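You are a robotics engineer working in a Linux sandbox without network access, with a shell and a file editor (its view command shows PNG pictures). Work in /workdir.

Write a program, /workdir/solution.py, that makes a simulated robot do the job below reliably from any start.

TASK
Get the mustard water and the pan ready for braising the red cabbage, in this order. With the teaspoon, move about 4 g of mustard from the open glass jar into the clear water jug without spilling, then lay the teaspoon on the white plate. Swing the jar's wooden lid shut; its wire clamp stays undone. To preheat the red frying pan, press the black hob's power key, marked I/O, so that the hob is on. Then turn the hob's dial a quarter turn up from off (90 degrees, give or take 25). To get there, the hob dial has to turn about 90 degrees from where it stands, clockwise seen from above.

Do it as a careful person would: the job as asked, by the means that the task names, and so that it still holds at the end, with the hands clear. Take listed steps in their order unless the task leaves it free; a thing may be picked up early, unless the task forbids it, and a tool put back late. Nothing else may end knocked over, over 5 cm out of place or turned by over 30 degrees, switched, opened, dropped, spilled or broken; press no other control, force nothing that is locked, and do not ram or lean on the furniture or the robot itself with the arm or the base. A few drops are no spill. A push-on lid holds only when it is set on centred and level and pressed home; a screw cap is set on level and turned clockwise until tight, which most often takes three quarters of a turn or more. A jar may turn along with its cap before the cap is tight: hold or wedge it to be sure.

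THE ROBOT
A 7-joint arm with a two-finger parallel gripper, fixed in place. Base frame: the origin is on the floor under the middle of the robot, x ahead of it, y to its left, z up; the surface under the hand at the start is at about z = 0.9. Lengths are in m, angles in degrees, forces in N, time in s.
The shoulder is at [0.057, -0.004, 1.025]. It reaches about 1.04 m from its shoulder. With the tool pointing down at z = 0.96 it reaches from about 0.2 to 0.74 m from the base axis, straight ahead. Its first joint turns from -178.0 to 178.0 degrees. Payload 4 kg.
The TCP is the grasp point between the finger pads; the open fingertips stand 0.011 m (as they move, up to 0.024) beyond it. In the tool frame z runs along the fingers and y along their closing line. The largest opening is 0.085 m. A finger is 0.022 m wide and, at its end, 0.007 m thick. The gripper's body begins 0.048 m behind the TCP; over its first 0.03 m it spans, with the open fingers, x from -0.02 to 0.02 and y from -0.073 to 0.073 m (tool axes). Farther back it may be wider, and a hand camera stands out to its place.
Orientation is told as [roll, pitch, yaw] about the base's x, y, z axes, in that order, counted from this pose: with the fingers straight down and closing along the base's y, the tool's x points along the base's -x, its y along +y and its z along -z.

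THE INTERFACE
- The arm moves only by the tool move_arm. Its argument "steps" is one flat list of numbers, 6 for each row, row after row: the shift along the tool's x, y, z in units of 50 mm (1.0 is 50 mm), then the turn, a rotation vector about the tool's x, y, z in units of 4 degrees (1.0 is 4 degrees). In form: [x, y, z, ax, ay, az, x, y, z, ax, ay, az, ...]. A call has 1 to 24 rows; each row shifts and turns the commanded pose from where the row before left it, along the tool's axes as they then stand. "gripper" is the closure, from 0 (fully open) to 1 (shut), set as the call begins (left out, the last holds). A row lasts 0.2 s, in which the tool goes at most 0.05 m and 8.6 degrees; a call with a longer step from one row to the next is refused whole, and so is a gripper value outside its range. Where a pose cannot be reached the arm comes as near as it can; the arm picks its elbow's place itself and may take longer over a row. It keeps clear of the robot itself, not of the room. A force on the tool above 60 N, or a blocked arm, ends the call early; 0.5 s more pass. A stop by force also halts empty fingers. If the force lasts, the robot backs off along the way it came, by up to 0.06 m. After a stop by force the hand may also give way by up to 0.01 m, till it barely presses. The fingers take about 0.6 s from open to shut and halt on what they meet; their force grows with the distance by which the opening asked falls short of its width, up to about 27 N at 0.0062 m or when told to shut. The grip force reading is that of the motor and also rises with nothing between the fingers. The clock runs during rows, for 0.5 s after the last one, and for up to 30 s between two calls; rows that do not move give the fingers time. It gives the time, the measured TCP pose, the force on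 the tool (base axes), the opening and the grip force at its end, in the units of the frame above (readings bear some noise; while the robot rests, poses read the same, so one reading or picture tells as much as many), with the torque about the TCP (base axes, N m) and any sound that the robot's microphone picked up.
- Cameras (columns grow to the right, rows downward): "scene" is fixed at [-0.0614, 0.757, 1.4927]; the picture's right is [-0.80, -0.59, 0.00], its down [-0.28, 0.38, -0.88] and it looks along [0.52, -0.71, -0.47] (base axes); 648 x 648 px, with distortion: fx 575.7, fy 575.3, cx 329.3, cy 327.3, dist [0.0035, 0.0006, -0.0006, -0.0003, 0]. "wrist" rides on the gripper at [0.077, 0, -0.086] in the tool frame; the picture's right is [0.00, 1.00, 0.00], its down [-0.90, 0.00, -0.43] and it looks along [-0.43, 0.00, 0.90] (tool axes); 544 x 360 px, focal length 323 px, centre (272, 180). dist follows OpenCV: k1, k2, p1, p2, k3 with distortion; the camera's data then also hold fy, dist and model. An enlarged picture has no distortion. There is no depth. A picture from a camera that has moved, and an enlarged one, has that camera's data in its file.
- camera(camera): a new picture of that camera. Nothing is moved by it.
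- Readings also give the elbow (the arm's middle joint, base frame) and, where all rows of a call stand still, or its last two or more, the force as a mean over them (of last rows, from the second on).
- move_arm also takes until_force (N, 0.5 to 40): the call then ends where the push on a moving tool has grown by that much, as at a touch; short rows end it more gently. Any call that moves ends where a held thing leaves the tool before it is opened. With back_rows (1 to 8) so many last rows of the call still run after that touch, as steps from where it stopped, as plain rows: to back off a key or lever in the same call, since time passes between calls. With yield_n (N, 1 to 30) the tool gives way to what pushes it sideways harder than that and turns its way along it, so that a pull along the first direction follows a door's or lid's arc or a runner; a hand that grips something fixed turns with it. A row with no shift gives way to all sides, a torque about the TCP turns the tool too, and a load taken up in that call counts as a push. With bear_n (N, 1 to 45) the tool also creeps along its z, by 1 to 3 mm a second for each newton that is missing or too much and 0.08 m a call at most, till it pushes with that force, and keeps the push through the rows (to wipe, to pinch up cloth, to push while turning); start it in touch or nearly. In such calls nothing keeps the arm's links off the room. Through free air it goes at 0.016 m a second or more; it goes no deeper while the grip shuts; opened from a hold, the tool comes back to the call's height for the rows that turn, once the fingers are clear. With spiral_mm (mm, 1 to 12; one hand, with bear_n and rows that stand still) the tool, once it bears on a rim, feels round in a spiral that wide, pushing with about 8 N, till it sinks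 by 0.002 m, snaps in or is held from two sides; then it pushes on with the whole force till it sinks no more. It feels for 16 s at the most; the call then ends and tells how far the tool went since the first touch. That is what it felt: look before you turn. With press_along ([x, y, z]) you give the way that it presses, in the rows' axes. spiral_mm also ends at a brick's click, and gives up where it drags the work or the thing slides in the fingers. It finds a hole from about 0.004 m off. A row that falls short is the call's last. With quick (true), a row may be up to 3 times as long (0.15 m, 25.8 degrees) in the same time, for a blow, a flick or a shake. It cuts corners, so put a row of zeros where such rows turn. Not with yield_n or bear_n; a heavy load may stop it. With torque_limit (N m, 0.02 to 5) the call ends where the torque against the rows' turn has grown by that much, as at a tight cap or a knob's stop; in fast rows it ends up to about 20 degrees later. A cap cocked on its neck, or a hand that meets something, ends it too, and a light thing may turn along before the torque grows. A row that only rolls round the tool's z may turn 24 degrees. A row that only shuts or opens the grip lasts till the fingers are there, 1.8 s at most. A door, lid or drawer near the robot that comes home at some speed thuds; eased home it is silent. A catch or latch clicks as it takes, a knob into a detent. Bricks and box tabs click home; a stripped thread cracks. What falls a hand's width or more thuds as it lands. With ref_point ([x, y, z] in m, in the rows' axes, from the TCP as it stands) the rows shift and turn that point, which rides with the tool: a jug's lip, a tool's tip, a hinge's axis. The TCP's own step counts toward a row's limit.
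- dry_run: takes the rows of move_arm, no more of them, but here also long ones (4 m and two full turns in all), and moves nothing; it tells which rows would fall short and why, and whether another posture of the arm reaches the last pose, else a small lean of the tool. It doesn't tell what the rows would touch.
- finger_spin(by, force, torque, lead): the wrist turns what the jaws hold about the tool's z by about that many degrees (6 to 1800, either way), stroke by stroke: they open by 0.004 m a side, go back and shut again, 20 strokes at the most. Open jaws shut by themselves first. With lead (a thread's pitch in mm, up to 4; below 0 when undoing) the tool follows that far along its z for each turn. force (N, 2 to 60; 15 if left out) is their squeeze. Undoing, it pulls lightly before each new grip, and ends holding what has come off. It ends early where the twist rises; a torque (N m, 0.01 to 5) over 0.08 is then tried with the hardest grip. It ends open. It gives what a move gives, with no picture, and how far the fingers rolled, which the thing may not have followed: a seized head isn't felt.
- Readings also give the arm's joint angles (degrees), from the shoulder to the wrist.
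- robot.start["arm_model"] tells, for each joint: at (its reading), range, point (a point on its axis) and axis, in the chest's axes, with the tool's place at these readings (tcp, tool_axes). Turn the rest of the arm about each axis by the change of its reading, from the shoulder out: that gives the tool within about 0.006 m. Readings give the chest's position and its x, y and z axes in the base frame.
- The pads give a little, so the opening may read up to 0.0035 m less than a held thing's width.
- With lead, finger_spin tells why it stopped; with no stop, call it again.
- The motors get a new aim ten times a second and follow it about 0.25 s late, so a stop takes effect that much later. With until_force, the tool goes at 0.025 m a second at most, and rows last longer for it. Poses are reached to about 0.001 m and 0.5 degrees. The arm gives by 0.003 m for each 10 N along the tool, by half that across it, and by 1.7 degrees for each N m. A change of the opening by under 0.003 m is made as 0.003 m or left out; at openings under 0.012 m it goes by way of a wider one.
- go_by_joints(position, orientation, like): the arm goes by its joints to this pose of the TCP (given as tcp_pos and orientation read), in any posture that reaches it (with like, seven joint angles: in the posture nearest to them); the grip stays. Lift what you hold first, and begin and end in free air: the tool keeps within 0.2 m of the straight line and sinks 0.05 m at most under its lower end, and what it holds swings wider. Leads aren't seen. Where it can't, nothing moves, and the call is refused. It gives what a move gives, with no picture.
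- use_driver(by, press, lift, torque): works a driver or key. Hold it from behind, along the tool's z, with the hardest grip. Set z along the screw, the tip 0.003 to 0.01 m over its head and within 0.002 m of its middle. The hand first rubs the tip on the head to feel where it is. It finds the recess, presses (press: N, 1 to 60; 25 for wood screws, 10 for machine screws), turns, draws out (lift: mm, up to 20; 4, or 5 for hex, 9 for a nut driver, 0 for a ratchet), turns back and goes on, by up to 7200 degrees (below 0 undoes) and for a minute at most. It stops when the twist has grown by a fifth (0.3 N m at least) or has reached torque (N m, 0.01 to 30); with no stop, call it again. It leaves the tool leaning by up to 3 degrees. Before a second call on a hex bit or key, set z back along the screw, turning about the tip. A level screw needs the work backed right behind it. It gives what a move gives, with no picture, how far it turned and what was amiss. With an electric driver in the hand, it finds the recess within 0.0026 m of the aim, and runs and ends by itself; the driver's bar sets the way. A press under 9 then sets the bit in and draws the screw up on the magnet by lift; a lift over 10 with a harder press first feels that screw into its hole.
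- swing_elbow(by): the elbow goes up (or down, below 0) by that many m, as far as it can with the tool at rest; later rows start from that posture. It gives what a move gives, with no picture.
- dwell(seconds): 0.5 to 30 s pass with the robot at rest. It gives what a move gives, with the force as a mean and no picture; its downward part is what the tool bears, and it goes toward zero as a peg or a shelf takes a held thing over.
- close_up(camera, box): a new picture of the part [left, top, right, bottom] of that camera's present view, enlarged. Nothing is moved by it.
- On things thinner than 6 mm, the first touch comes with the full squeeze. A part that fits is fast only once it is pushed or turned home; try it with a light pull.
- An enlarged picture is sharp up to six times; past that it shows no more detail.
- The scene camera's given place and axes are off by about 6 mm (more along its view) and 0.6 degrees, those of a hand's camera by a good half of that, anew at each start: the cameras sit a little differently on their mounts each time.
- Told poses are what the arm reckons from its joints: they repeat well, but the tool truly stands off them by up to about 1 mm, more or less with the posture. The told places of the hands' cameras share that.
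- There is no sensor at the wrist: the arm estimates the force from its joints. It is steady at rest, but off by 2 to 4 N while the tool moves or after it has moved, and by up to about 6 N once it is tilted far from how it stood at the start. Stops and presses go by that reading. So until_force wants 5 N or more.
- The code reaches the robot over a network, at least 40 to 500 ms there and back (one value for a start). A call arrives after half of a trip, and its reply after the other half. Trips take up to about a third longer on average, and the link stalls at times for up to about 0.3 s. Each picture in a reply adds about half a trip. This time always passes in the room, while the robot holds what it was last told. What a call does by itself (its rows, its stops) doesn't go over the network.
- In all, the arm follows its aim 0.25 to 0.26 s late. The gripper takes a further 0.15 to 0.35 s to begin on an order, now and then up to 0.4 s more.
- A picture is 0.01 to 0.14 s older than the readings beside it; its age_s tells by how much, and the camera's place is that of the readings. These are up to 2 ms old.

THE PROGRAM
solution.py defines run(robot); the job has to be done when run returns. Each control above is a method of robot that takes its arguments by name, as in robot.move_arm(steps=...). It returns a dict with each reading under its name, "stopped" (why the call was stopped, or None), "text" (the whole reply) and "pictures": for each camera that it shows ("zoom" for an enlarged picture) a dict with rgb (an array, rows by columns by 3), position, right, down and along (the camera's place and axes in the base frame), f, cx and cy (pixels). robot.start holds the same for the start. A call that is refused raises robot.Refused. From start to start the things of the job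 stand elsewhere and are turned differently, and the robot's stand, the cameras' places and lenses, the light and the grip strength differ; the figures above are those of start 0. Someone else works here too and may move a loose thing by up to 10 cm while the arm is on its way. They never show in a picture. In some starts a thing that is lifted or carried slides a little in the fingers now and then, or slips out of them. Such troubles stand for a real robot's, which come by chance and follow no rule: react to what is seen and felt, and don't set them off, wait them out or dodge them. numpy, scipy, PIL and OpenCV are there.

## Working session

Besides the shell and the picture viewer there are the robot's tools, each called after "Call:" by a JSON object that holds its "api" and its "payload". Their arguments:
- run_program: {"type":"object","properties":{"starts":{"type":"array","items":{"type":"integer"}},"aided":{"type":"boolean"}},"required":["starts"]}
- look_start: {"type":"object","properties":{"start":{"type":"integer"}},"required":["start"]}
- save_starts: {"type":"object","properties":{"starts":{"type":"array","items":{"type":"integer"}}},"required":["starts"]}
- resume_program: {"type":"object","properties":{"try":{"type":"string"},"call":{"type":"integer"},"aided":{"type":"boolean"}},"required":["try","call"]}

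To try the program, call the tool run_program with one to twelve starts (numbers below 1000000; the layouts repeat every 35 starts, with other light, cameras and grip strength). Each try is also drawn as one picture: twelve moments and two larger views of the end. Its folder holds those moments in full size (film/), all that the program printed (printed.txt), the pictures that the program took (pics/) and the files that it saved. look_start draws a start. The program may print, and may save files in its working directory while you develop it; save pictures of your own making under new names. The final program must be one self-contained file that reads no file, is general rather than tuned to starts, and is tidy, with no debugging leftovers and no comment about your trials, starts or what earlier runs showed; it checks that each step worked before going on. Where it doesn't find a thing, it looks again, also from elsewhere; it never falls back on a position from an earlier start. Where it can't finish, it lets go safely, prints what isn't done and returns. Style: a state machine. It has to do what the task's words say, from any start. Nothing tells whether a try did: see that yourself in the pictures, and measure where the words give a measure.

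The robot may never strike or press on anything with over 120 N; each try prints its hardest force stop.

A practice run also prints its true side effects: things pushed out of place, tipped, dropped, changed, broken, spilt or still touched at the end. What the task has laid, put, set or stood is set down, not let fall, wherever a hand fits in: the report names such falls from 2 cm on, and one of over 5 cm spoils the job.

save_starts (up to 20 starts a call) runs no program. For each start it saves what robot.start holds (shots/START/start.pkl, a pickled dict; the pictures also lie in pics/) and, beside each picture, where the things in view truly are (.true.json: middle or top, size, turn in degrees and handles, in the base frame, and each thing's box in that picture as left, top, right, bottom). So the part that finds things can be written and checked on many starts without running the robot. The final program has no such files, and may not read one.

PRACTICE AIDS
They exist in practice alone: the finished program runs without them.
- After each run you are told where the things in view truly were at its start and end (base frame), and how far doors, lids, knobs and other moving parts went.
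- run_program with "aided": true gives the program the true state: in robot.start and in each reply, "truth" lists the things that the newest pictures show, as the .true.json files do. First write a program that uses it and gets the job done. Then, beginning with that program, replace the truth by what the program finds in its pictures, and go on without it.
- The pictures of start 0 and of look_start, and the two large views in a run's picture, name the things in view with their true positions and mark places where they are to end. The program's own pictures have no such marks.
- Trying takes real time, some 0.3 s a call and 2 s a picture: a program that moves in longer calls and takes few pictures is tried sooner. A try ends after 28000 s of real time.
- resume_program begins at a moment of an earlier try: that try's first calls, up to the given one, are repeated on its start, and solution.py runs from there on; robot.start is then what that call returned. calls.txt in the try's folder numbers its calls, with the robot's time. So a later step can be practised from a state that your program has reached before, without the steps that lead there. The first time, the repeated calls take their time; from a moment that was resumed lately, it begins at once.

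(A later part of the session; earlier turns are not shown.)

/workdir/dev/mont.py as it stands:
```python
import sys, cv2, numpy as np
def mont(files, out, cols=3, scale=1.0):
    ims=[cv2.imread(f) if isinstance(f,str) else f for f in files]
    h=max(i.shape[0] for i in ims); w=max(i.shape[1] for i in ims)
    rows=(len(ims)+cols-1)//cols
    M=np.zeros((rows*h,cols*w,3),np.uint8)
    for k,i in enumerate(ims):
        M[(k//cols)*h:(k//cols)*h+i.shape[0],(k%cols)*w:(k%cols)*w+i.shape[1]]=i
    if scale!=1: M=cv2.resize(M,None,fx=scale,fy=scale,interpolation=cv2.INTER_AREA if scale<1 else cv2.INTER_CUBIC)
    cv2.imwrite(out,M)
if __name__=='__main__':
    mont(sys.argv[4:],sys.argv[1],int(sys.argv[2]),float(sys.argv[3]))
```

```bash
cd /workdir && sed -n 420,500p src/vision.py
```

```text
def mustard_shows(view, jar):
    """The share of the jar's mouth in which mustard is seen."""
    mouth = jar.p + np.array([circle(radius * MM, -0.008, 24) for radius in (6, 12, 18, 22)])
    return np.mean(view.read(saturation(view.rgb), view.pixels(mouth)) > 0.75)


def fit_shut_lid(view, jar):
    return fit_outline(view, circle(0.032, 0.016)[None], jar, (3, 3, 0, 0, 0, 0), (1.5, 0.5))


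def spot_jug(views, area):
    """The jug shows as a grey ring at the level of its water and as a faint one at its rim."""
    water, rim = (Plan(views, area, z, 2 * MM, 0.07) for z in (WATER, JUG_RIM - 3 * MM))
    coloured = water.mean_over(water.merge(1 - paleness(water.rgb)), np.hypot(*water.stencil(50)) < 50)
    at_water, at_rim = (plan.matcher(plan.layers(darkest), 0.01) for plan in (water, rim))
    rings = 0.4 * (at_water(circle(0.0505)) - at_water(circle(0.045))) + 0.2 * at_rim(circle(0.0603))
    score, jug = water.peak(rings - coloured / 2)
    return score, lying(at_height(jug.p, JUG_RIM), 0)


def fit_jug(view, jug):
    """Within the rim the glass darkens the counter a little, and the water darkens it some more."""
    rings = np.array([circle(0.0603, -0.003), circle(0.0505, WATER - JUG_RIM)])
    return fit_steps(view, darkest(view.rgb), rings, jug, (4, 4, 0, 0, 0, 0), (2, 0.8), 0.03)


def spot_plate(views, area):
    plan = Plan(views, area, PLATE_TOP, 3 * MM, 0.11)
    return plan.peak(-plan.matcher(plan.layers(darkest), 0.02)(circle(0.099)))


def bare_counter(views, area):
    """Points of the counter, and how far each is from the counter's edge and from dark or coloured things."""
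    plan = Plan(views, area, COUNTER, 5 * MM, 0.05)
    bare = blurred(plan.merge(paleness(plan.rgb)), 2.5) > 0.6
    room = ndimage.distance_transform_edt(np.pad(bare, 1))[1:-1, 1:-1] * plan.cell
    return plan.points[::5, ::5].reshape(-1, 3), room[::5, ::5].ravel()


# -------------------------------------------------------------------------------------------------------------- the hob

def rectangle(x0, x1, y0, y1):
    """The four sides of a rectangle that is given in mm."""
    corners = np.array([(x0, y0, 0), (x1, y0, 0), (x1, y1, 0), (x0, y1, 0), (x0, y0, 0)]) * MM
    return np.array([np.linspace(a, b, 14)[1:-1] for a, b in zip(corners, corners[1:])])


# The hob's panel has its origin half way from the power key to the dial, and its x axis toward the dial.
PANEL = COUNTER + 0.052
KEY, DIAL, DIAL_TOP = vec(-0.095, 0, 0.001), vec(0.095, 0, 0), 0.023
DISPLAY = (-34, 13.75, -11, 11)
PANEL_EDGES = np.concatenate([rectangle(*DISPLAY), rectangle(-64.75, 44.25, 15, 34),
                              rectangle(62.25, 127.25, -32.5, 32.5)])


def spot_panel(views, area):
    plan = Plan(views, area, PANEL, 3 * MM, 0.14)
    match = plan.matcher(plan.rgb.mean(axis=-1), 0.03)
    return plan.best_turned(lambda yaw: match(lying(ORIGIN, yaw).apply(PANEL_EDGES)), range(0, 360, 3))


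def fit_panel(view, panel):
    return fit_steps(view, np.log(view.rgb.mean(axis=2) + 0.1), PANEL_EDGES, panel, (4, 4, 0, 0, 0, 2), (3, 0.8), 1.0)


def display_lit(view, panel):
    x0, x1, y0, y1 = DISPLAY
    cells = np.stack(np.broadcast_arrays(np.arange(x0, x1)[:, None], np.arange(y0, y1), 0), axis=-1) * MM
    rgb = view.read(view.masked(view.rgb), view.pixels(panel.apply(cells)))
    return np.mean(rgb[..., 0] > 1.3 * rgb[..., 1] + 0.15) > 0.02


def dial_angle(view, panel):
    """How far the dial's white pointer stands clockwise from off; None where it does not show."""
    angles = np.arange(-90, 270, 2)
    rays = np.array([[DIAL + DIAL_TOP * UP + r * MM * heading(90 - angle) for r in range(7, 15)] for angle in angles])
    light = view.read(view.masked(view.rgb.mean(axis=2)), view.pixels(panel.apply(rays)))
    light = ndimage.uniform_filter1d(np.nan_to_num(light).mean(axis=1), 7, mode='wrap')
    return angles[np.argmax(light)] if light.max() > 1.8 * np.median(light) > 0 else None
```

```bash
cd /workdir && sed -n 1,340p src/job.py
```

```text
# ---------------------------------------------------------------------------------------------------- finding things

# How a thing is found: the functions that spot and fit it and the least score that each must give, the point that is
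# looked at (in the thing's frame), from how far, and how much a close-up takes in.
Kind = namedtuple('Kind', 'spot spotted fit fitted middle distance size')
KINDS = {
    'teaspoon': Kind(spot_spoon, 0.28, fit_spoon, 0.26, SPOON_MIDDLE, 0.33, 0.18),
    'jar': Kind(spot_jar, 0.36, fit_jar, 0.2, ORIGIN, 0.25, 0.16),
    'jug': Kind(spot_jug, 0.35, fit_jug, 0.39, ORIGIN, 0.38, None),
    'plate': Kind(spot_plate, 0.52, None, None, ORIGIN, 0.33, None),
    'hob': Kind(spot_panel, 0.55, fit_panel, 0.35, ORIGIN, 0.28, None),
}
WORKTOP = Area(vec(0.47, 0.05), vec(0.33, 0.72))
NEARBY, STAYED = 0.13, 0.008                     # how far a thing may have been moved; and how far it may seem to have

# Two rounds of looks over the worktop: the camera's distance from the shoulder, its height, its bearings and leans.
ROUNDS = [(0.42, 1.45, [(50, 42), (5, 42), (-40, 42), (-40, 24), (5, 24), (50, 24)]),
          (0.47, 1.38, [(65, 18), (30, 18), (-10, 18), (-50, 18), (-50, 42), (-15, 42), (25, 42), (60, 42)])]


class Scene:
    """Where the things are, as last seen with the wrist camera."""

    def __init__(self, arm):
        self.arm = arm
        self.mount = self.tint = self.counter = None
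        self.places, self.unsure = {}, set(KINDS)

    def shot(self, point=None, size=None):
        """A picture, or a close-up that takes in size around point, with the tool's pose and opening."""
        arm = self.arm
        if size is None:
            return arm.robot.camera(camera='wrist')['pictures']['wrist'], arm.pose, arm.width
        seen = (arm.pose @ self.mount).inverse().apply(point)
        half = PICTURE / PICTURE[1] * np.clip(size / 2 * FOCAL / seen[2], 30, PICTURE[1] / 2)
        centre = np.clip(PICTURE / 2 + FOCAL * seen[:2] / seen[2], half, PICTURE - half)
        corners = np.r_[centre - half, centre + half].round().astype(int).tolist()
        return arm.robot.close_up(camera='wrist', box=corners)['pictures']['zoom'], arm.pose, arm.width

    def past_spoon(self, picture, tool, width):
        view = wrist_view(picture, tool, width, self.mount, self.tint)
        if self.arm.hold is not None:
            hide_spoon(view, tool @ self.arm.hold)
        return view

    def look(self, point=None, size=None):
        return self.past_spoon(*self.shot(point, size))

    def look_in_hand(self):
        middle = (self.arm.pose @ self.arm.hold).apply(vec(-0.012, 0, 0))
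        return wrist_view(*self.shot(middle, 0.08), self.mount, self.tint)

    def survey(self, radius, z, looks):
        """Views of the whole worktop; the first of them also tell how the camera sits and what colours it gives."""
        shots = []
        for side, lean in looks:
            self.arm.travel(hand(LENS, at_height(SHOULDER + radius * heading(side), z), side, lean))
            shots.append(self.shot())
        if self.mount is None:
            pictures = [picture['rgb'] for picture, _, _ in shots]
            self.mount, self.tint = calibrate(pictures), counter_tint(pictures)
        views = [self.past_spoon(*shot) for shot in shots]
        self.counter = bare_counter(views, WORKTOP)
        return views

    def hover(self, point, distance):
        """Bring the camera over a point, as nearly straight above it as the arm's reach allows."""
        focus = LENS + distance * SIGHT
        if self.arm.hold is not None:
            focus = focus + 0.08 * SIGHT + vec(0, 0.09, 0)
        poses = [hand(focus, point, bearing(point), lean) for lean in np.arange(LENS_TILT - 20, 60, 2)]
        self.arm.travel(max(poses, key=lambda pose: min(self.arm.ease(pose), 0.5)
                            - 0.1 * np.linalg.norm(pose.R @ SIGHT + UP)))

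    def examine(self, name, place):
        """The pose of a thing that is at or near the place, as seen from above; None if it is not there."""
        kind = KINDS[name]
        for _ in range(3):
            point = place.apply(kind.middle)
            self.hover(point, kind.distance)
            view = self.look()
            score, place = kind.spot([view], Area(point, NEARBY + np.linalg.norm(kind.middle)))
            if score < kind.spotted:
                return None
            if apart(place.apply(kind.middle), point) < 0.04:
                break
        if kind.fit:
            score, place = kind.fit(self.look(place.apply(kind.middle), kind.size) if kind.size else view, place)
            if score < kind.fitted:
                return None
        if name == 'jar':
            score, place = find_open_lid(view, place)
            if score < 0.25:
                return None
        return place

    def guesses(self, name):
        """Places to look for a thing: where it was, then what looks most like it anywhere on the worktop."""
        if name in self.places:
            yield self.places[name]
        for looks in ROUNDS:
            views, ruled_out = self.survey(*looks), []
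            for _ in range(2):
                score, place = KINDS[name].spot(views, WORKTOP._replace(ruled_out=ruled_out))
                if score > 0.7 * KINDS[name].spotted:
                    yield place
                ruled_out.append(place.p)

    def locate(self, name):
        for guess in self.guesses(name):
            place = self.examine(name, guess)
            if place is not None:
                self.places[name] = place
                self.unsure.discard(name)
                return place
        raise Trouble('the %s is nowhere to be seen' % name)

    def recall(self, name):
        return self.locate(name) if name in self.unsure else self.places[name]

    def accept(self, name, least, score, place):
        if score < least:
            self.unsure.add(name)
            raise Trouble('the %s is not where it was' % name)
        self.places[name] = place
        self.unsure.discard(name)
        return place

    def confirm(self, name):
        """A thing's exact pose, as seen from where the hand is right before it gets there."""
        kind, place = KINDS[name], self.places[name]
        return self.accept(name, kind.fitted, *kind.fit(self.look(place.apply(kind.middle), kind.size), place))

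    def confirm_spoon(self):
        """The teaspoon's exact pose and how it rests. Far from its last place, a fit may have slid along the handle."""
        kind, place = KINDS['teaspoon'], self.places['teaspoon']
        score, seen, rest = fit_rest(self.look(place.apply(kind.middle), kind.size), place)
        return self.accept('teaspoon', kind.fitted, score if apart(seen.p, place.p) < STAYED else 0, seen), rest

    def glance(self, name):
        """How far a thing has moved, as seen from where the hand is; a faint sight will do if it has stayed."""
        kind, place = KINDS[name], self.places[name]
        score, seen = kind.spot([self.look()], Area(place.p, NEARBY))
        moved = apart(seen.p, place.p)
        self.accept(name, kind.spotted / 2 if moved < STAYED else kind.spotted, score, seen)
        return moved

    def obstacles(self):
        """The tops and radii of the jug with its handle, the jar with its lid, and the hob with the pan."""
        jug, jar, hob = (self.places[name] for name in ('jug', 'jar', 'hob'))
        return [(jug.p, 0.11), (jar.p + 0.057 * UP, 0.1), (hob.apply(vec(0, 0.15, 0.088)), 0.2)]

    def free_spots(self, start):
        """Points of the counter to which the teaspoon can be carried low from start, and the room around each."""
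        points, room = self.counter
        for name, radius in ('jug', 0.11), ('plate', 0.1):
            centre = at_height(self.places[name].p, COUNTER)
            ways = np.linspace(at_height(start, COUNTER), points, 12)
            passing = np.linalg.norm(ways - centre, axis=-1) - radius
            room = np.where(passing.min(axis=0) > min(apart(start, centre) - radius, 0.08) - 5 * MM,
                            np.minimum(room, passing[-1]), 0)
        return [(point, free) for point, free in zip(points, room) if free > 0.07 and apart(point, start) < 0.3]


# ----------------------------------------------------------------------------------------------------------- the job

# Where the fingertips go to scoop with the teaspoon, to right it and to turn it, in its own frame.
SCOOP_GRIP = vec(-0.0625, 0, MM - BOWL_HEIGHT)
END_GRIP = vec(-0.097, 0, MM - BOWL_HEIGHT)
BALANCE = vec(-0.0525, 0, 2 * MM - BOWL_HEIGHT)
SHORTEST_HOLD = 0.049                            # held nearer to its bowl, the teaspoon does not reach the mustard
AJAR = 0.7                                       # the closure at which the fingers just clear the spoon's handle
GRAMS, TRACE = 4.0, 1.0                          # a spoonful; and what may cling to an emptied teaspoon

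# The bowl's way through the jar's narrow mouth: mm ahead of the jar's axis, mm over its rim, and the least pitch.
OVER_JAR, DIPPED = (0, 35, 38), (4.5, -22, 43)
WAY_OUT = [(4.5, -20, 41), (3, -18, 38), (2, -15, 35), (1.5, -12, 30), (1, -9, 25), (0.5, -6, 20), (0, -3, 15),
           (0, 2, 11), (0, 7, 6)]
# Its way into the jug: mm over the rim, and pitch.
WAY_DOWN = [(35, 0), (12, 20), (-10, 75)]
OVER_JUG = 0.042


def end_grip(spoon):
    return hand(LOWER_CORNER, spoon.apply(END_GRIP), spoon.yaw, 60)


class Job:
    """The state machine: each state is a method that does one step, checks it and returns the next state."""

    PATIENCE = 12                                # so often a state may be entered

    def __init__(self, robot):
        self.arm = Arm(robot)
        self.scene = Scene(self.arm)
        self.troubles = (Trouble, robot.Refused)
        self.visits = Counter()
        self.fall_back = {self.turn_spoon: self.take_spoon, self.flip_spoon: self.take_spoon,
                          self.level_spoon: self.take_spoon, self.scoop: self.reach_jar,
                          self.press_key: self.check_hob, self.turn_dial: self.check_hob}
        self.yaw = None                          # of the teaspoon in the jar
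        self.drain = 31                          # the pitch at which the bowl leaves the mustard: steeper holds less
        self.grams = 0.0                         # of mustard in the teaspoon, as last seen
        self.dial = None                         # how far the dial stands from off
        self.todo = {'mustard': 'the mustard is not in the jug', 'teaspoon': 'the teaspoon is not on the plate',
                     'lid': 'the jar is not shut', 'key': 'the hob is not on', 'dial': 'the dial is not turned up'}

    def run(self):
        state = self.look_around
        while state is not None and self.visits[state] < self.PATIENCE:
            state = self.attempt(state)
        if self.todo:
            self.give_up()
        print('Not done: %s.' % '; '.join(self.todo.values()) if self.todo else 'All done.')

    def attempt(self, state):
        self.visits[state] += 1
        try:
            return state()
        except self.troubles as trouble:
            print('%s: %s' % (state.__name__, trouble))
            return self.recover(state)

    def recover(self, state):
        """Back out of whatever the hand was at, and tell where to go on."""
        arm = self.arm
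        state = self.fall_back.get(state, state)
        if arm.hold is not None and not self.grips_spoon():
            self.scene.places['teaspoon'], arm.hold = self.below_hold(COUNTER + BOWL_HEIGHT), None
            state, self.grams = self.take_spoon, 0.0
        anew = state == self.take_spoon
        try:
            if arm.hold is None:
                arm.grip(max(0.0, 0.8 - arm.width / 0.085))
                arm.rise()
                arm.grip(0.0)
            else:
                if arm.pose.p[2] < TRAVEL_HEIGHT:
                    arm.lift(0.04, step=0.008)
                    arm.wait(2)
                self.check_hold()
        except self.troubles as trouble:
            print('recover: %s' % trouble)
            anew = True
        return self.put_spoon_back if anew and arm.hold is not None else state

    def give_up(self):
        """Set the teaspoon down if it is held, and take the hand out of the way."""
        for _ in range(3):
            if self.arm.hold is not None:
                self.attempt(self.put_spoon_back)
        self.recover(None)

    # -- handling the teaspoon

    def grips_spoon(self):
        return 0.004 < self.arm.width < 0.012

    def scoop_grip(self, spoon):
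        """The grip from behind; the farther off the jar is, the flatter it has to be for the arm to reach into it."""
        lean = np.interp(apart(self.scene.places['jar'].p, SHOULDER), (0.75, 0.81), (60, 70))
        return hand(LOWER_CORNER, spoon.apply(SCOOP_GRIP), spoon.yaw, lean)

    def holding(self, spoon):
        """The tool pose that has the held teaspoon at the given pose."""
        return spoon @ self.arm.hold.inverse()

    def check_hold(self):
        """See how the teaspoon sits in the fingers now; returns the view."""
        arm = self.arm
        if not self.grips_spoon():
            raise Trouble('the teaspoon is not in the fingers')
        view = self.scene.look_in_hand()
        score, hold = fit_held_spoon(view, arm.pose, arm.hold)
        if score < 0.22:
            raise Trouble('the teaspoon does not show in the fingers')
        arm.hold = hold
        return view

    def check_load(self):
        view = self.check_hold()
        self.grams = mustard_in_bowl(view, self.arm.pose @ self.arm.hold)

    def pinch(self, grip):
        """Feel for the counter with the fingertips on both sides of the handle, and close them just above it."""
        arm = self.arm
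        arm.move(grip.shifted(7 * MM * UP), step=0.015, gripper=AJAR)
        arm.touch(-0.015 * UP)
        if abs(arm.pose.p[2] - grip.p[2]) > 6 * MM:
            raise Trouble('the fingertips did not meet the counter')
        arm.lift(2 * MM)
        arm.grip(1.0)
        if not self.grips_spoon():
            raise Trouble('the fingers missed the teaspoon')

    def bring(self, tool):
        """Take the teaspoon to a tool pose; with mustard in it, keep it level and stop above that place."""
        arm, spoon = self.arm, tool @ self.arm.hold
        if self.grams > TRACE:
            way = self.level_way(arm.pose, at_height(spoon.p, JUG_RIM + OVER_JUG), spoon.yaw)
            if arm.ease_along(way, arm.joints) > -0.3:
                arm.follow(way)
                return
        arm.travel(tool)

    def below_hold(self, z):
        """Where the teaspoon comes to lie when it leaves the fingers."""
        spoon = self.arm.pose @ self.arm.hold
        return lying(at_height(spoon.p, z), spoon.yaw)

    def let_go(self, spoon):
        self.arm.grip(AJAR)
        self.scene.places['teaspoon'], self.arm.hold = spoon, None
        self.arm.lift(0.03)
        self.arm.rise(gripper=0.0)

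    def set_down(self, spoon, height=0.012):
        """Feel the held teaspoon down from a height till it rests at about the given pose, and let go."""
        arm = self.arm
        arm.move(self.holding(spoon.shifted(height * UP)), step=0.01)
        if not arm.touch(-(height + 0.012) * UP, 5) or not self.grips_spoon():
            raise Trouble('the teaspoon was not set down')
        arm.lift(MM)
        self.let_go(self.below_hold(spoon.p[2]))

    # -- plans

    def plan_turn(self, spoon):
        """A grip from above and the tool's pose at the end, to lay the teaspoon so that it is easy to take."""
        arm, obstacles, balance = self.arm, self.scene.obstacles(), spoon.apply(BALANCE)
        spots = sorted(self.scene.free_spots(balance), key=lambda spot: apart(spot[0], balance) - 2 * min(spot[1], 0.1))
        if not spots:
            raise Trouble('there is no free spot for the teaspoon')

        def worth(goal, room):
            return (min(arm.ease(self.scoop_grip(goal), obstacles), 0.8) + 10 * min(room, 0.1)
                    - 2 * apart(goal.apply(BALANCE), balance) - abs(wrap(goal.yaw - spoon.yaw)) / 1000)
```

```bash
cd /workdir && sed -n 340,680p src/job.py
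```

```text
        goals = [(lying(at_height(point, spoon.p[2]), yaw) @ lying(-BALANCE * vec(1, 0, 0), 0), room)
                 for point, room in spots[:120:2] for yaw in bearing(point) + np.arange(-90, 91, 15)]
        goal, _ = max(goals, key=lambda option: worth(*option))
        options = []
        for lean in 0, 8, 16:
            for yaw in spoon.yaw, spoon.yaw + 180:
                R = leaned_out(hand(ORIGIN, balance, yaw, 0), lean).R
                pick = Pose(balance - R @ FINGERTIP, R)
                put = goal @ spoon.inverse() @ pick
                ease = min(arm.ease(pick, obstacles), arm.ease(put, obstacles), 0.3)
                options.append((ease - lean / 100 - abs(posture(pick)[6] - posture(put)[6]) / 2000, pick, put))
        score, pick, put = max(options, key=lambda option: option[0])
        if score < -0.6:
            raise Trouble('the teaspoon lies where the hand cannot get at it')
        return pick, put

    def plan_flip(self, spoon):
        """Up with the teaspoon's end, half a roll of the hand, and down again while the bowl bears on the counter."""
        def station(yaw, pitch, lean, roll, over=0.0):
            end = lying(at_height(spoon.p, COUNTER + over), yaw, pitch).apply(vec(-0.12, 0, 0))
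            return hand(vec(0, 0, 0.012), end, yaw, lean) @ lying(ORIGIN, roll)

        def way(yaw, side):
            poses = straight(self.arm.pose, station(yaw, 52, 65, 0, 0.03), 0.02, 5)
            poses += [station(yaw, 52, 65, side * roll, 0.03) for roll in np.linspace(0, 180, 25)]
            poses += [station(yaw, 52, 65, 180, over) for over in (0.02, 0.01, 0.005)]
            return poses + [station(yaw, 52 - 40 * share, 65 - 30 * share, 180) for share in np.linspace(0, 1, 20)]

        ways = [way(spoon.yaw + aside, side) for aside in (0, 20, -20, 40, -40) for side in (1, -1)]
        return max(ways, key=lambda way: min(self.arm.ease_along(way, self.arm.joints, self.scene.obstacles()), 0.4))

    def in_jar(self, jar, yaw, ahead, over, pitch):
        return self.holding(lying(jar.p + (ahead * heading(yaw) + over * UP) * MM, yaw, pitch))

    def way_out_of_jar(self, jar, yaw):
        poses = [self.in_jar(jar, yaw, ahead, over, max(pitch, self.drain)) for ahead, over, pitch in WAY_OUT]
        level = self.in_jar(jar, yaw, 0, 32, 0)
        return poses + straight(poses[-1], level, 0.015, 6, self.arm.pivot) + [level]

    def level_way(self, start, point, yaw):
        """A gentle way for the full teaspoon, to a point that is higher than the jug."""
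        over = self.holding(lying(point, yaw))
        high = Pose(at_height(start.p, max(start.p[2], over.p[2])), start.R)
        return straight(start, high, 0.01, 5) + around(high, over, 0.018, 3.5, self.arm.pivot, 0) + [over]

    def way_to_jug(self, start, yaw, offset=OVER_JUG * UP):
        return self.level_way(start, lying(self.scene.places['jug'].p, yaw).apply(offset), yaw)

    def way_into_jug(self, start, yaw):
        poses = [start]
        for over, pitch in WAY_DOWN:
            station = self.holding(lying(self.scene.places['jug'].p + over * MM * UP, yaw, pitch))
            poses += straight(poses[-1], station, 0.014, 5, self.arm.pivot)
        return poses[1:]

    def plan_pour(self, start, joints, sides=(1, -1)):
        """How much at ease the arm is from start till the teaspoon is tipped into the jug, and the yaw for that."""
        options = []
        for aside in (side * angle for side in sides for angle in (40, 55, 70, 85, 100)):
            yaw = bearing(self.scene.places['jug'].p) + aside
            way = self.way_to_jug(start, yaw)
            ease = self.arm.ease_along(way[::2] + self.way_into_jug(way[-1], yaw), joints)
            options.append((min(ease, 0.8) - abs(abs(aside) - 70) / 500, yaw))
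        return max(options)

    def plan_scoop(self, jar):
        """How much at ease the arm is from the jar to the jug, and the teaspoon's yaw: between hinge and clamp."""
        chain, options = self.arm.chain, []
        for aside in 20, 30, 10, -20, -30, 45, -45, 60, -60:
            yaw = bearing(jar.p) + aside
            if 45 < abs(wrap(yaw - jar.yaw)) < 135:
                way = [self.in_jar(jar, yaw, *OVER_JAR), self.in_jar(jar, yaw, *DIPPED), *self.way_out_of_jar(jar, yaw)]
                postures = chain.track(posture(way[0]), way)
                ease = min(chain.ease(joints, self.scene.obstacles()[:1]) for joints in postures)
                options.append((min(ease, self.plan_pour(way[-1], postures[-1], [np.sign(aside)])[0]), yaw))
                if options[-1][0] > 0.6:
                    break
        return max(options)

    # -- states

    def look_around(self):
        scene = self.scene
        self.arm.grip(0.0, rows=1)
        views = scene.survey(*ROUNDS[0])
        for name, kind in KINDS.items():
            score, place = kind.spot(views, WORKTOP)
            if score > 0.7 * kind.spotted:
                scene.places[name] = place
            elif name not in scene.places:
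                scene.locate(name)
        scene.locate('jug')
        scene.locate('jar')
        return self.take_spoon

    def take_spoon(self):
        arm, scene = self.arm, self.scene
        spoon = scene.locate('teaspoon')
        if 'mustard' not in self.todo and apart(spoon.apply(SPOON_MIDDLE), scene.places['plate'].p) < 0.05:
            return self.check_plate
        if arm.ease(self.scoop_grip(spoon), scene.obstacles()) < 0.3:
            return self.turn_spoon
        arm.travel(self.scoop_grip(spoon).shifted(0.04 * UP))
        spoon, rest = scene.confirm_spoon()
        if rest != 'level':
            return self.flip_spoon if rest == 'overturned' else self.level_spoon
        self.pinch(self.scoop_grip(spoon))
        arm.hold = arm.pose.inverse() @ spoon
        arm.lift(0.04)
        self.check_hold()
        return self.reach_jar if 'mustard' in self.todo else self.lay_spoon

    def turn_spoon(self):
        """The teaspoon lies badly for scooping: pick it up from above and lay it down with its bowl ahead."""
        arm, scene = self.arm, self.scene
        spoon = scene.places['teaspoon']
        pick, put = self.plan_turn(spoon)
        arm.travel(pick.shifted(0.035 * UP))
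        seen, _ = scene.confirm_spoon()
        self.pinch(seen @ spoon.inverse() @ pick)
        arm.hold = arm.pose.inverse() @ seen
        goal = put @ pick.inverse() @ spoon
        arm.lift(0.015, step=0.01)
        arm.move(Pose(at_height(put.p, arm.pose.p[2]), arm.pose.R), step=0.02)
        arm.follow(around(arm.pose, self.holding(goal).shifted(0.015 * UP), 0.02, 6.5, ORIGIN, arm.joints[6]))
        self.set_down(goal)
        return self.take_spoon

    def flip_spoon(self):
        """The teaspoon lies overturned: take it by its end and lay it down the right way up."""
        arm, spoon = self.arm, self.scene.places['teaspoon']
        arm.move(end_grip(spoon).shifted(0.04 * UP))
        self.pinch(end_grip(spoon))
        arm.hold = arm.pose.inverse() @ spoon
        arm.follow(self.plan_flip(spoon))
        self.let_go(spoon)
        return self.take_spoon

    def level_spoon(self):
        """The teaspoon lies rolled and would twist in the fingers: a touch on its flat end rights it."""
        arm, spoon = self.arm, self.scene.places['teaspoon']
        arm.move(end_grip(spoon).shifted(0.04 * UP), gripper=1.0)
        arm.move(end_grip(spoon).shifted(0.014 * UP), step=0.01)
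        arm.touch(-0.016 * UP)
        arm.lift(0.02, step=0.005)
        arm.rise(gripper=0.0)
        return self.take_spoon

    def put_spoon_back(self):
        """Lay the teaspoon where it was taken from, to grip it anew; it may hang lower than it did."""
        spoon = self.scene.places['teaspoon']
        self.bring(self.holding(spoon.shifted(0.08 * UP)))
        self.set_down(spoon, 0.08)
        return self.take_spoon

    def reach_jar(self):
        arm, scene = self.arm, self.scene
        jar = scene.recall('jar')
        ease, self.yaw = self.plan_scoop(jar)
        over = self.in_jar(jar, self.yaw, *OVER_JAR)
        self.bring(overhead(over, over.p[2] + 0.05))
        self.check_hold()
        if ease < -0.6 or arm.hold.inverse().apply(LOWER_CORNER)[0] > -SHORTEST_HOLD:
            return self.put_spoon_back
        scene.confirm('jar')
        return self.scoop

    def scoop(self):
        """Dip the bowl and weigh up what it holds; a wrong amount runs back into the jar with the next dip."""
        arm, scene = self.arm, self.scene
        arm.move(self.in_jar(scene.places['jar'], self.yaw, *OVER_JAR), step=0.015)
        self.check_hold()
        jar = scene.confirm('jar')
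        arm.settle(self.in_jar(jar, self.yaw, *OVER_JAR))
        arm.move(self.in_jar(jar, self.yaw, *DIPPED), step=0.006)
        arm.wait(2.5)
        arm.follow(self.way_out_of_jar(jar, self.yaw))
        arm.wait(1)
        self.check_load()
        if abs(self.grams - GRAMS) < 0.4 + 0.07 * self.visits[self.scoop]:
            return self.carry
        self.drain = np.clip(self.drain + 4 * np.clip(self.grams - GRAMS, -1, 1), 15, 38)
        return self.scoop

    def carry(self):
        """Bring the level teaspoon over the middle of the jug; if that does not show, look for it from either side."""
        arm, scene = self.arm, self.scene
        _, yaw = self.plan_pour(arm.pose, arm.joints)
        stayed = False
        if 'jug' in scene.unsure:
            arm.follow(self.way_to_jug(arm.pose, yaw, vec(-0.07, 0.08 * (-1) ** self.visits[self.carry], 0.07)))
            stayed = scene.glance('jug') < STAYED
            _, yaw = self.plan_pour(arm.pose, arm.joints)
        arm.follow(self.way_to_jug(arm.pose, yaw))
        self.check_hold()
        jug = scene.places['jug'] if stayed else scene.confirm('jug')
        return self.pour if apart((arm.pose @ arm.hold).p, jug.p) < 0.012 else self.carry

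    def pour(self):
        arm, jug = self.arm, self.scene.places['jug']
        yaw = (arm.pose @ arm.hold).yaw
        arm.follow(self.way_into_jug(arm.pose, yaw))
        for _ in range(3):
            arm.wait(3)
            self.check_load()
            if self.grams < TRACE:
                del self.todo['mustard']
                arm.move(self.holding(lying(jug.p + 0.065 * UP, yaw, 40)), step=0.015)
                return self.lay_spoon
        raise Trouble('the mustard does not leave the teaspoon')

    def lay_spoon(self):
        arm, scene = self.arm, self.scene

        def on(plate, yaw):
            return lying(at_height(plate.p, COUNTER + 0.016), yaw) @ lying(-SPOON_MIDDLE, 0)

        def plate_below():
            if scene.glance('plate') > 0.02:
                raise Trouble('the plate has been moved')
            return scene.places['plate']

        plate = scene.places['plate'] if self.visits[self.lay_spoon] <= 1 else scene.recall('plate')
        yaw = max(range(-180, 180, 10), key=lambda yaw: arm.ease(self.holding(on(plate, yaw)), scene.obstacles())
                  - abs(wrap(yaw - bearing(plate.p))) / 1000)
        arm.travel(self.holding(lying(at_height(plate.p, TRAVEL_HEIGHT), yaw, 35)))
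        self.check_hold()
        arm.move(self.holding(on(plate_below(), yaw).shifted(0.045 * UP)), step=0.02)
        self.check_hold()
        self.set_down(on(plate_below(), yaw))
        return self.check_plate

    def check_plate(self):
        plate = self.scene.locate('plate')
        try:
            spoon = self.scene.confirm('teaspoon')
        except Trouble:
            spoon = self.scene.locate('teaspoon')
        if apart(spoon.apply(SPOON_MIDDLE), plate.p) > 0.05:
            return self.take_spoon
        del self.todo['teaspoon']
        return self.shut_lid

    def shut_lid(self):
        """Push the lid from behind with the shut fingers, along its arc, till it drops onto the jar."""
        arm, scene = self.arm, self.scene

        def behind(jar, side, angle):
            point = (jar @ lid_pose(angle)).apply(HINGE * vec(1, 0, 0) + vec(-0.05, 0, 0.038))
            return hand(vec(0, 0, 0.018), point, jar.yaw + 140 * side, 50)

        jar = scene.locate('jar')
        side = max((1, -1), key=lambda side: min(arm.ease(behind(jar, side, angle)) for angle in (142, 25)))
        outside = behind(jar, side, 142).shifted(0.04 * jar.R[:, 0])
        arm.travel(Pose(at_height(outside.p, TRAVEL_HEIGHT), outside.R))
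        jar = scene.confirm('jar')
        arm.move(behind(jar, side, 142).shifted(0.04 * jar.R[:, 0]), step=0.02, gripper=1.0)
        arm.move(behind(jar, side, 142), step=0.01)
        arm.follow([behind(jar, side, angle) for angle in range(137, 24, -4)])
        arm.rise(gripper=0.0)
        return self.check_lid

    def check_lid(self):
        jar = self.scene.places['jar']
        self.scene.hover(jar.p, KINDS['jar'].distance)
        view = self.scene.look(jar.p, KINDS['jar'].size)
        score, jar = fit_shut_lid(view, jar)
        if score < 0.32 or mustard_shows(view, jar) > 0.3:
            return self.shut_lid
        del self.todo['lid']
        return self.check_hob

    def check_hob(self):
        """Read the display and the dial, and go on with what is missing."""
        scene = self.scene
        panel = scene.locate('hob')
        if not display_lit(scene.look(panel.p, 0.08), panel):
            return self.press_key
        self.todo.pop('key', None)
        self.dial = dial_angle(scene.look(panel.apply(DIAL), 0.08), panel)
        if self.dial is None:
            raise Trouble("the dial's pointer does not show")
        if abs(self.dial - 90) > 15:
            return self.turn_dial
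        del self.todo['dial']
        return None

    def press_key(self):
        arm, scene = self.arm, self.scene

        def on_key(panel, lean):
            return hand(LOWER_CORNER if lean else FINGERTIP, panel.apply(KEY), bearing(panel.apply(KEY)), lean)

        panel = scene.places['hob']
        lean = max((0, 10, 20, 30), key=lambda lean: min(arm.ease(on_key(panel, lean).shifted(0.03 * UP)), 0.3))
        arm.travel(on_key(panel, lean).shifted(0.06 * UP))
        press = on_key(scene.confirm('hob'), lean)
        arm.move(press.shifted(0.012 * UP), step=0.015, gripper=1.0)
        arm.touch(-0.02 * UP)
        arm.lift(0.03, step=0.03)
        arm.rise(gripper=0.0)
        return self.check_hob

    def turn_dial(self):
        arm, scene = self.arm, self.scene
        by = 90 - (self.dial if abs(self.dial) > 12 else 0)

        def on_dial(panel, lean, share):
            point = panel.apply(DIAL) + 0.018 * UP
            return hand(vec(0, 0, 0.012), point, bearing(point) + by * (0.5 - share), lean)

        panel = scene.places['hob']
        lean = max(range(10, 45, 5),
                   key=lambda lean: min(arm.ease(on_dial(panel, lean, 0)), arm.ease(on_dial(panel, lean, 1)), 0.4))
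        arm.travel(on_dial(panel, lean, 0).shifted(0.04 * UP))
        panel = scene.confirm('hob')
        arm.grip(0.35, rows=1)
        arm.move(on_dial(panel, lean, 0), step=0.012)
        arm.grip(1.0)
        if arm.width < 0.02:
            raise Trouble('the fingers missed the dial')
        arm.follow([on_dial(panel, lean, share) for share in [*np.linspace(0, 1, 16)[1:], 1]])
        arm.grip(0.35)
        arm.lift(0.04)
        arm.rise(gripper=0.0)
        return self.check_hob


def run(robot):
    Job(robot).run()
```

```bash
cd /workdir && cat dev/vl.py dev/pl.py dev/hook.py dev/burn.py && ls dev && ls -d */ | head -20 && ls tries 2>/dev/null | tail -30
```

```text
import glob, pickle, time, sys, os
sys.path.insert(0,'/workdir/dev')
from mont import mont
exec(open('/workdir/src/base.py').read()+open('/workdir/src/vision.py').read(), globals())
np.set_printoptions(precision=2, suppress=True, linewidth=200)
def load(f):
    d=pickle.load(open(f,'rb')); d['T']={t['name']:t for t in d['truth']} if d.get('truth') else {}; d['tool']=Pose(d['p'],d['R']); return d
RUNS=sorted(glob.glob('/workdir/runs/009*')+glob.glob('/workdir/runs/01*'))
def files(run,name): return sorted(glob.glob('%s/[0-9][0-9]_%s.pkl'%(run,name)))
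CAL={}
def cal(run):
    if run not in CAL:
        fs=files(run,'look') or files(run,'look_around')[:6] or sorted(glob.glob(run+'/look?.pkl'))
        P=[load(f)['pic']['rgb'] for f in fs]; CAL[run]=calibrate(P), counter_tint(P)
    return CAL[run]
def getview(f):
    d=load(f); c=(Pose(*d['mount']),d['tint']) if d.get('mount') else cal(os.path.dirname(f)); v=wrist_view(d['pic'],d['tool'],d.get('width',0.0852),*c); v.spoon=d['tool']@Pose(*d['hold']) if d.get('hold') else None; v.d=d; v.T=d['T']; v.name=f[14:-4]; return v
RUNS8=sorted(glob.glob('/workdir/runs/008*'))
def show(img,lo=0,hi=1.4):
    img=np.nan_to_num(img,nan=lo); im=np.clip((img-lo)/(hi-lo)*255,0,255).astype(np.uint8)
    return np.ascontiguousarray(im[:,:,::-1]) if im.ndim==3 else cv2.cvtColor(im,8)
def dots(im,uv,c=(0,0,255),r=0):
    for u in np.reshape(uv,(-1,2)):
        if np.isfinite(u).all(): cv2.circle(im,(int(round(u[0])),int(round(u[1]))),r,c,-1)
    return im
def label(im,t): cv2.putText(im,t,(3,12),0,0.4,(255,0,0)); return im
def rect(v,img,c,half,res):
    g=np.arange(-half,half,res); P=np.stack(np.broadcast_arrays(c[0]-g[:,None],c[1]-g[None,:],c[2]),-1)
    return v.read(img,v.pixels(P))
def out(ims,cols,scale=1.0): mont(ims,'/workdir/view/a.png',cols,scale)
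def looks(r): return [getview(f) for f in files(r,'look') or files(r,'look_around')[:6] or sorted(glob.glob(r+'/look?.pkl'))]
def tjug(T): t=T['water jug']; return vec(*t['centre'])-0.0148*heading(t['yaw'])
def tspoon(T,sign=1): t=T['teaspoon']; return lying(vec(*t['centre']), t['yaw'], sign*t['tilt']) @ Pose(vec(0.0475, 0, 0.0026), np.eye(3))
LAST={}
_peak=Plan.peak
def peak(self,scores,yaw=0):
    r=_peak(self,scores,yaw); far=np.hypot(*(self.points[...,:2]-r[1].p[:2]).transpose(2,0,1))>0.05
    LAST.setdefault('all',[]).append((r[0],r[1])); LAST['all'].append(_peak(self,np.where(far,scores,-9))); return r
Plan.peak=peak
def second(p,far=0.05):
    a=[s for s,q in LAST.pop('all') if apart(p,q.p)>far]; return max(a) if a else -9

def tspoon_signed(T):
    t=T['teaspoon']; S=np.array([-69.5,-55,-40,-25,-10,0,15,20,30,36,44,50,56,62,66,69.5]); H=np.array([1.5,0,1.5,4,7,8.6,11.3,11,4.5,2,.4,0,.6,2.5,5,9.5])
    lo=np.c_[S-47.5,0*S,H-9.6]*MM; hi=SPOON_SHAPE*vec(1,0,1)*MM
    return min((tspoon(T,k) for k in (1,-1)),key=lambda P:abs(P.apply(lo)[:,2].min()-t['foot_top_z'][0])+abs(P.apply(hi)[:,2].max()-t['foot_top_z'][1]))

def G(*names): return [f for n in names for f in sorted(glob.glob('/workdir/runs/*/[0-9][0-9]_%s.pkl'%n)+glob.glob('/workdir/runs/008*/%s.pkl'%n))]
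def tpanel(T): k=vec(*T['hob power key']['centre']); d=vec(*T['hob dial']['pivot']); return lying(at_height((k+d)/2,0.952),angle_of(d-k))
def tjar(T): return lying(at_height(T['clip-top mustard jar']['centre'],JAR_RIM),angle_of(T['wooden jar lid']['axis'])-90)

WORKTOP = Area(vec(0.47, 0.05), vec(0.33, 0.72))
from vl import *
import json
def picview(f,tint=None,width=0.085):
    """View from an unaided run's pics folder (camera pose as told)."""
    j=json.load(open(f[:-4]+'.json')); rgb=cv2.imread(f)[:,:,::-1].copy()
    if tint is None: tint=counter_tint([cv2.imread(g)[:,:,::-1] for g in sorted(glob.glob(os.path.dirname(f)+'/*_wrist.png'))[1:7]])
    eye=Pose(vec(*j['position']),np.array([j['right'],j['down'],j['along']]).T); U,_,W=np.linalg.svd(eye.R); eye=Pose(eye.p,U@W)
    pic=dict(rgb=rgb,f=j['f'],cx=j['cx'],cy=j['cy']); tool=eye@MOUNT.inverse()
    v=wrist_view(pic,tool,width,MOUNT,tint); v.raw=rgb; v.name=f[14:]; return v

# ---- development hook
import pickle, time, functools, traceback
np.set_printoptions(precision=4, suppress=True, linewidth=200)
LOG = open('log.txt', 'w'); TRUTH = {}; DEV = dict(n=0, state='', t=0, fresh=[])
def log(*a): print(*a, file=LOG, flush=True)
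def learn(r):
    DEV['t'] = r.get('t', DEV['t']); DEV['fresh'] = [t['name'] for t in r.get('truth') or []]
    for t in r.get('truth') or []:
        old = TRUTH.get(t['name'])
        if old and apart(old['centre'], t['centre']) > 0.004 and t['name'] in ('clip-top mustard jar', 'water jug', 'side plate', 'glass hob', 'red frying pan', 'silicone turner', 'hot dog bun'): log('MOVED', t['name'], old['centre'], t['centre'], old.get('yaw'), t.get('yaw'))
        TRUTH[t['name']] = t
class Spy:
    def __init__(s, robot): s.r = robot; s.start = robot.start; s.Refused = robot.Refused; learn(robot.start)
    def __getattr__(s, name):
        def call(**k):
            try: r = getattr(s.r, name)(**k)
            except s.Refused as e: log('  REFUSED', name, e); raise
            learn(r)
            if name not in ('camera', 'close_up'):
                log('    %s t %.1f' % (name[:4], r['t']), r['tcp_pos'], 'q', [int(q) for q in r['joint angles']], 'w', r['width'], 'F', r['force'], r['stopped'] or '', [l for l in r['text'].split('\n') if 'heard' in l or 'short' in l] or '')
            return r
        return call
def true_pose(fn):
    try:
        if 'spoon' in fn: t = TRUTH['teaspoon']; return lying(vec(*t['centre']), t['yaw'], t['tilt']) @ Pose(vec(0.0475, 0, 0.0026), np.eye(3))
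        if 'jug' in fn: t = TRUTH['water jug']; return lying(vec(*t['centre']) - 0.0148 * heading(t['yaw']), 0)
        if 'plate' in fn: return lying(vec(*TRUTH['side plate']['centre']), 0)
        if 'panel' in fn: k = vec(*TRUTH['hob power key']['centre']); d = vec(*TRUTH['hob dial']['pivot']); return lying((k + d) / 2, angle_of(d - k))
        return lying(vec(*TRUTH['clip-top mustard jar']['centre']), angle_of(TRUTH['wooden jar lid']['axis']) - 90)
    except KeyError: return None
def spied(name):
    f = globals()[name]
    def g(*a):
        t0 = time.process_time(); r = f(*a); dt = time.process_time() - t0
        if isinstance(r, tuple):
            P = a[1] @ r[1] if name == 'fit_held_spoon' else r[1]; Q = true_pose(name)
            err = 'err %s %.1f' % (((P.p - Q.p) * 1000).round(1)[:3 if 'held' in name else 2], wrap(P.yaw - Q.yaw)) if Q else ''
            extra = 'hold %s pitch %.1f corner %.1f' % ((r[1].p * 1000).round(1), -np.degrees(np.arcsin(P.R[2, 0])), r[1].inverse().apply(LOWER_CORNER)[0] * 1000) if 'held' in name else ''
            log('  %s %.2f' % (name, r[0]), P.p.round(4), '%.1f' % P.yaw, err, extra, '(%.1fs)' % dt)
        else: log('  %s' % name, r)
        return r
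    globals()[name] = g
for _n in 'spot_spoon spot_jar spot_jug fit_jug spot_plate spot_panel fit_spoon fit_held_spoon fit_jar find_open_lid fit_shut_lid fit_panel mustard_in_bowl mustard_shows display_lit dial_angle'.split(): spied(_n)
for _k, _v in KINDS.items(): KINDS[_k] = _v._replace(spot=globals()[_v.spot.__name__], fit=_v.fit and globals()[_v.fit.__name__])
_rest = fit_rest
def fit_rest(view, spoon):
    r = _rest(view, spoon); d = spoon.p - view.eye.p; d /= np.linalg.norm(d)
    log('  rest %s %.2f along %.2f tilt %s' % (r[2], r[0], d @ spoon.R[:, 0], TRUTH.get('teaspoon', {}).get('tilt'))); return r
_shot = Scene.shot
def shot(s, point=None, size=None):
    pic, tool, width = _shot(s, point, size); DEV['n'] += 1; name = '%02d_%s' % (DEV['n'], DEV['state'])
    pickle.dump(dict(pic=pic, p=tool.p, R=tool.R, truth=list(TRUTH.values()), fresh=DEV['fresh'], width=width, hold=s.arm.hold and tuple(s.arm.hold), mount=s.mount and tuple(s.mount), tint=s.tint), open(name + '.pkl', 'wb'))
    log('  pic', name, size or ''); return pic, tool, width
Scene.shot = shot
def staged(name):
    f = getattr(Job, name)
    @functools.wraps(f)
    def g(s, *a):
        if name != 'recover': DEV['state'] = name
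        log('STATE', name, 't', DEV['t'])
        try: return f(s, *a)
        except Exception as e: log('TROUBLE', name, repr(e) if isinstance(e, s.troubles) else traceback.format_exc()); raise
    setattr(Job, name, g)
STATES = 'look_around take_spoon turn_spoon flip_spoon level_spoon put_spoon_back reach_jar scoop carry pour lay_spoon check_plate shut_lid check_lid check_hob press_key turn_dial recover give_up'.split()
for _n in STATES: staged(_n)
def run(robot):
    Job(Spy(robot)).run(); log('END', DEV['t'], 'cpu', time.process_time())
from vl import *
RNG=np.random.default_rng(0)
def burnt_view(f,level=None):
    d=load(f); mount,tint=(Pose(*d['mount']),d['tint']) if d.get('mount') else cal(os.path.dirname(f))
    pic=dict(d['pic'])
    if level and tint.min()<250:
        g=level/tint.min(); x=blurred(pic['rgb'].astype(np.float32),0.5)*g
        pic['rgb']=np.clip(np.minimum(x,255)+RNG.normal(0,2.5,x.shape),0,255).astype(np.uint8); tint=np.minimum(tint*g,254)
    v=wrist_view(pic,d['tool'],d.get('width',0.0852),mount,tint); v.spoon=d['tool']@Pose(*d['hold']) if d.get('hold') else None; v.d=d; v.T=d['T']; v.name=f[14:-4]
    v.full=abs(d['pic']['f']-323)<10
    return v
a1.py
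base_old.py
blobs.pkl
bowls.pkl
burn.py
clear.py
e1.py
e2.py
e3.py
e4.py
e5.py
e6.py
e7.py
f1.py
f2.py
f3.py
f4.py
fobs.pkl
hook.py
kin.py
lib.py
m1.py
m2.py
mont.py
pl.py
summ.py
t1.py
t10.py
t11.py
t12.py
t13.py
t14.py
t15.py
t16.py
t17.py
t18.py
t19.py
t2.py
t20.py
t21.py
t3.py
t4.py
t40.py
t41.py
t42.py
t43.py
t44.py
t45.py
t46.py
t47.py
t48.py
t49.py
t5.py
t50.py
t51.py
t52.py
t53.py
t54.py
t55.py
t56.py
t57.py
t58.py
t59.py
t6.py
t60.py
t61.py
t62.py
t63.py
t64.py
t65.py
t66.py
t67.py
t68.py
t69.py
t7.py
t70.py
t71.py
t72.py
t73.py
t74.py
t75.py
t76.py
t77.py
t78.py
t79.py
t8.py
t80.py
t9.py
vision_old.py
vl.py
x_d.py
x_drain.py
x_dump.py
x_false.py
x_fault.py
x_giveup.py
x_lid.py
x_loaded.py
x_over.py
__pycache__/
dev/
pics/
runs/
shots/
src/
start0/
view/
```

```bash
cd /workdir && cat dev/t75.py dev/t78.py dev/t80.py; ls runs | tail -30; nproc; tail -5 runs/037_start22/printed.txt
```

```text
from burn import *
import re
data=[]
for r in sorted(glob.glob('/workdir/runs/0[23]*')):
    if r[14:17]<'024' or r[14:17] in ('028','037') or not os.path.exists(r+'/log.txt'): continue
    L=open(r+'/log.txt').read().split('\n'); pic=None
    for l in L:
        m=re.match(r'  pic (\S+) ?(\S*)',l)
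        if m: pic=m.group(1)
        m=re.match(r'  fit_spoon (\S+) \[(.*?)\] (\S+)',l); m2=re.match(r'  rest (\S+) (\S+)',l)
        if m2 and not pic.endswith('cand') or m and pic.endswith('cand'):
            f='%s/%s.pkl'%(r,pic); d=load(f)
            if 'teaspoon' not in d['T']: continue
            t=tspoon(d['T']); t=lying(t.p if abs(t.p[2]-0.912)<0.01 else at_height(t.p,0.9096),t.yaw)
            if m:
                p=lying(vec(*map(float,m.group(2).split())),float(m.group(3))); data.append((f,p,apart(p.p,t.p)<0.01))
            elif float(m2.group(2))>0.26 and 'teaspoon' in d['fresh']: data.append((f,lying(at_height(t.p,0.9096+0.006*('plate' in pic)),t.yaw),True))
print(len(data),sum(d[2] for d in data))
res=[]
for f,p,true in data:
    v=burnt_view(f); s,p,rest=fit_rest(v,p); res.append((f,tuple(p),true,s,rest))
pickle.dump(res,open('/tmp/spoons.pkl','wb'))
T=np.array([r[3] for r in res if r[2]]); F=np.array([r[3] for r in res if not r[2]]); print('true',np.sort(T)[:12],'false',np.sort(F)[-12:])
for r in sorted([r for r in res if r[2]],key=lambda r:r[3])[:8]: print(r[0][14:],r[3],r[4])
ims=[]
for r in sorted([r for r in res if not r[2]],key=lambda r:-r[3])[:8]+sorted([r for r in res if r[2]],key=lambda r:r[3])[:4]:
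    v=burnt_view(r[0]); ims.append(label(dots(np.ascontiguousarray(v.d['pic']['rgb'][:,:,::-1]),v.pixels(Pose(*r[1]).apply(spoon_outline(SPOON_SHAPE))),(255,0,0)),'%s %.2f'%(r[0][14:],r[3])))
out(ims,4,0.62)
from pl import *
from burn import burnt_view
import re
def sets():
    for r in sorted(glob.glob('/workdir/runs/0[23]*')):
        k=r[14:17]
        if k in('027','030','035','039'):
            fs=files(r,'look_around'); vs=[burnt_view(f) for f in fs[:6]]; yield r[14:],'survey',vs,tspoon(vs[-1].T)
            for f in files(r,'take_spoon')[:1]:
                v=burnt_view(f); yield r[14:],'hover',[v],tspoon(v.T)
        if k=='037':
            T={t['name']:t for t in json.load(open('/workdir/shots/%s/pics/000_scene.true.json'%r[23:]))['things']}
            vs=[picview(f) for f in sorted(glob.glob(r+'/pics/*_wrist.png'))[1:7]]; yield r[14:],'survey',vs,tspoon(T)
if __name__=='__main__':
    out_=[]
    for name,kind,vs,t in sets():
        area=WORKTOP if kind=='survey' else Area(t.p,0.18)
        plan = Plan(vs, area, COUNTER + BOWL_HEIGHT, 2.5 * MM, 0.14)
        L=dict(busy=plan.layers(lambda rgb: np.linalg.norm(edge_field(rgb), axis=-1)),field=plan.layers(edge_field))
        busy=plan.merge(L['busy']); tang={}
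        for sg in 2,3.5:
            co=np.array([np.linalg.norm(blurred(np.nan_to_num(x),sg),axis=-1) for x in L['field']]); bb=np.array([blurred(np.nan_to_num(x),sg) for x in L['busy']])
            tang[sg]=plan.merge(np.where(np.isfinite(L['busy']),bb-co,np.nan)).astype(np.float32)
        out_.append(dict(name=name,kind=kind,t=tuple(t),busy=busy.astype(np.float32),tang=tang,seen=np.isfinite(plan.rgb[...,0]).any(axis=0),unpale=plan.merge(1 - paleness(plan.rgb)).astype(np.float32),sat=plan.merge(np.clip((saturation(plan.rgb) - 0.5) / 0.2, 0, 1)).astype(np.float32),points=plan.points.astype(np.float32),searched=plan.searched))
    pickle.dump(out_,open('/tmp/sv.pkl','wb')); print(len(out_))
    ims=[]
    for d in [d for d in out_ if d['name']=='037_start26']: ims+=[show(d['busy'],0,1),show(d['tang'][2],0,0.6),show(d['tang'][3.5],0,0.6)]
    out(ims,2,0.95)
from vl import *
A,B=[pickle.load(open('/tmp/r%d.pkl'%i,'rb')) for i in (0,1)]
for k in sorted(set(A)|set(B)):
    r=A.get(k,[])+B.get(k,[]); t=np.array([x[1] for x in r]); f=np.array([x[2] for x in r]); w=np.array([x[4] for x in r])
    print(k,'true',np.sort(t)[:3],'med %.2f'%np.median(t),'false',np.sort(f)[-3:],'margin',np.sort(t-f)[:3],r[np.argmin(t-f)][0],r[np.argmax(f)][3],'vs wrong yaw',np.sort(t-w)[:2])
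030_start106
030_start109
030_start110
030_start111
030_start116
030_start118
030_start119
030_start122
030_start150
035_start116
035_start351
035_start357
035_start387
035_start436
035_start465
036_start351
036_start465
037_start20
037_start21
037_start22
037_start23
037_start24
037_start25
037_start26
037_start27
037_start28
037_start29
039_start26
039_start436
039_start62
2
shut_lid: the jar is not where it was
shut_lid: the jar is not where it was
shut_lid: the jar is not where it was
shut_lid: the jar is not where it was
Not done: the jar is not shut; the hob is not on; the dial is not turned up.
```

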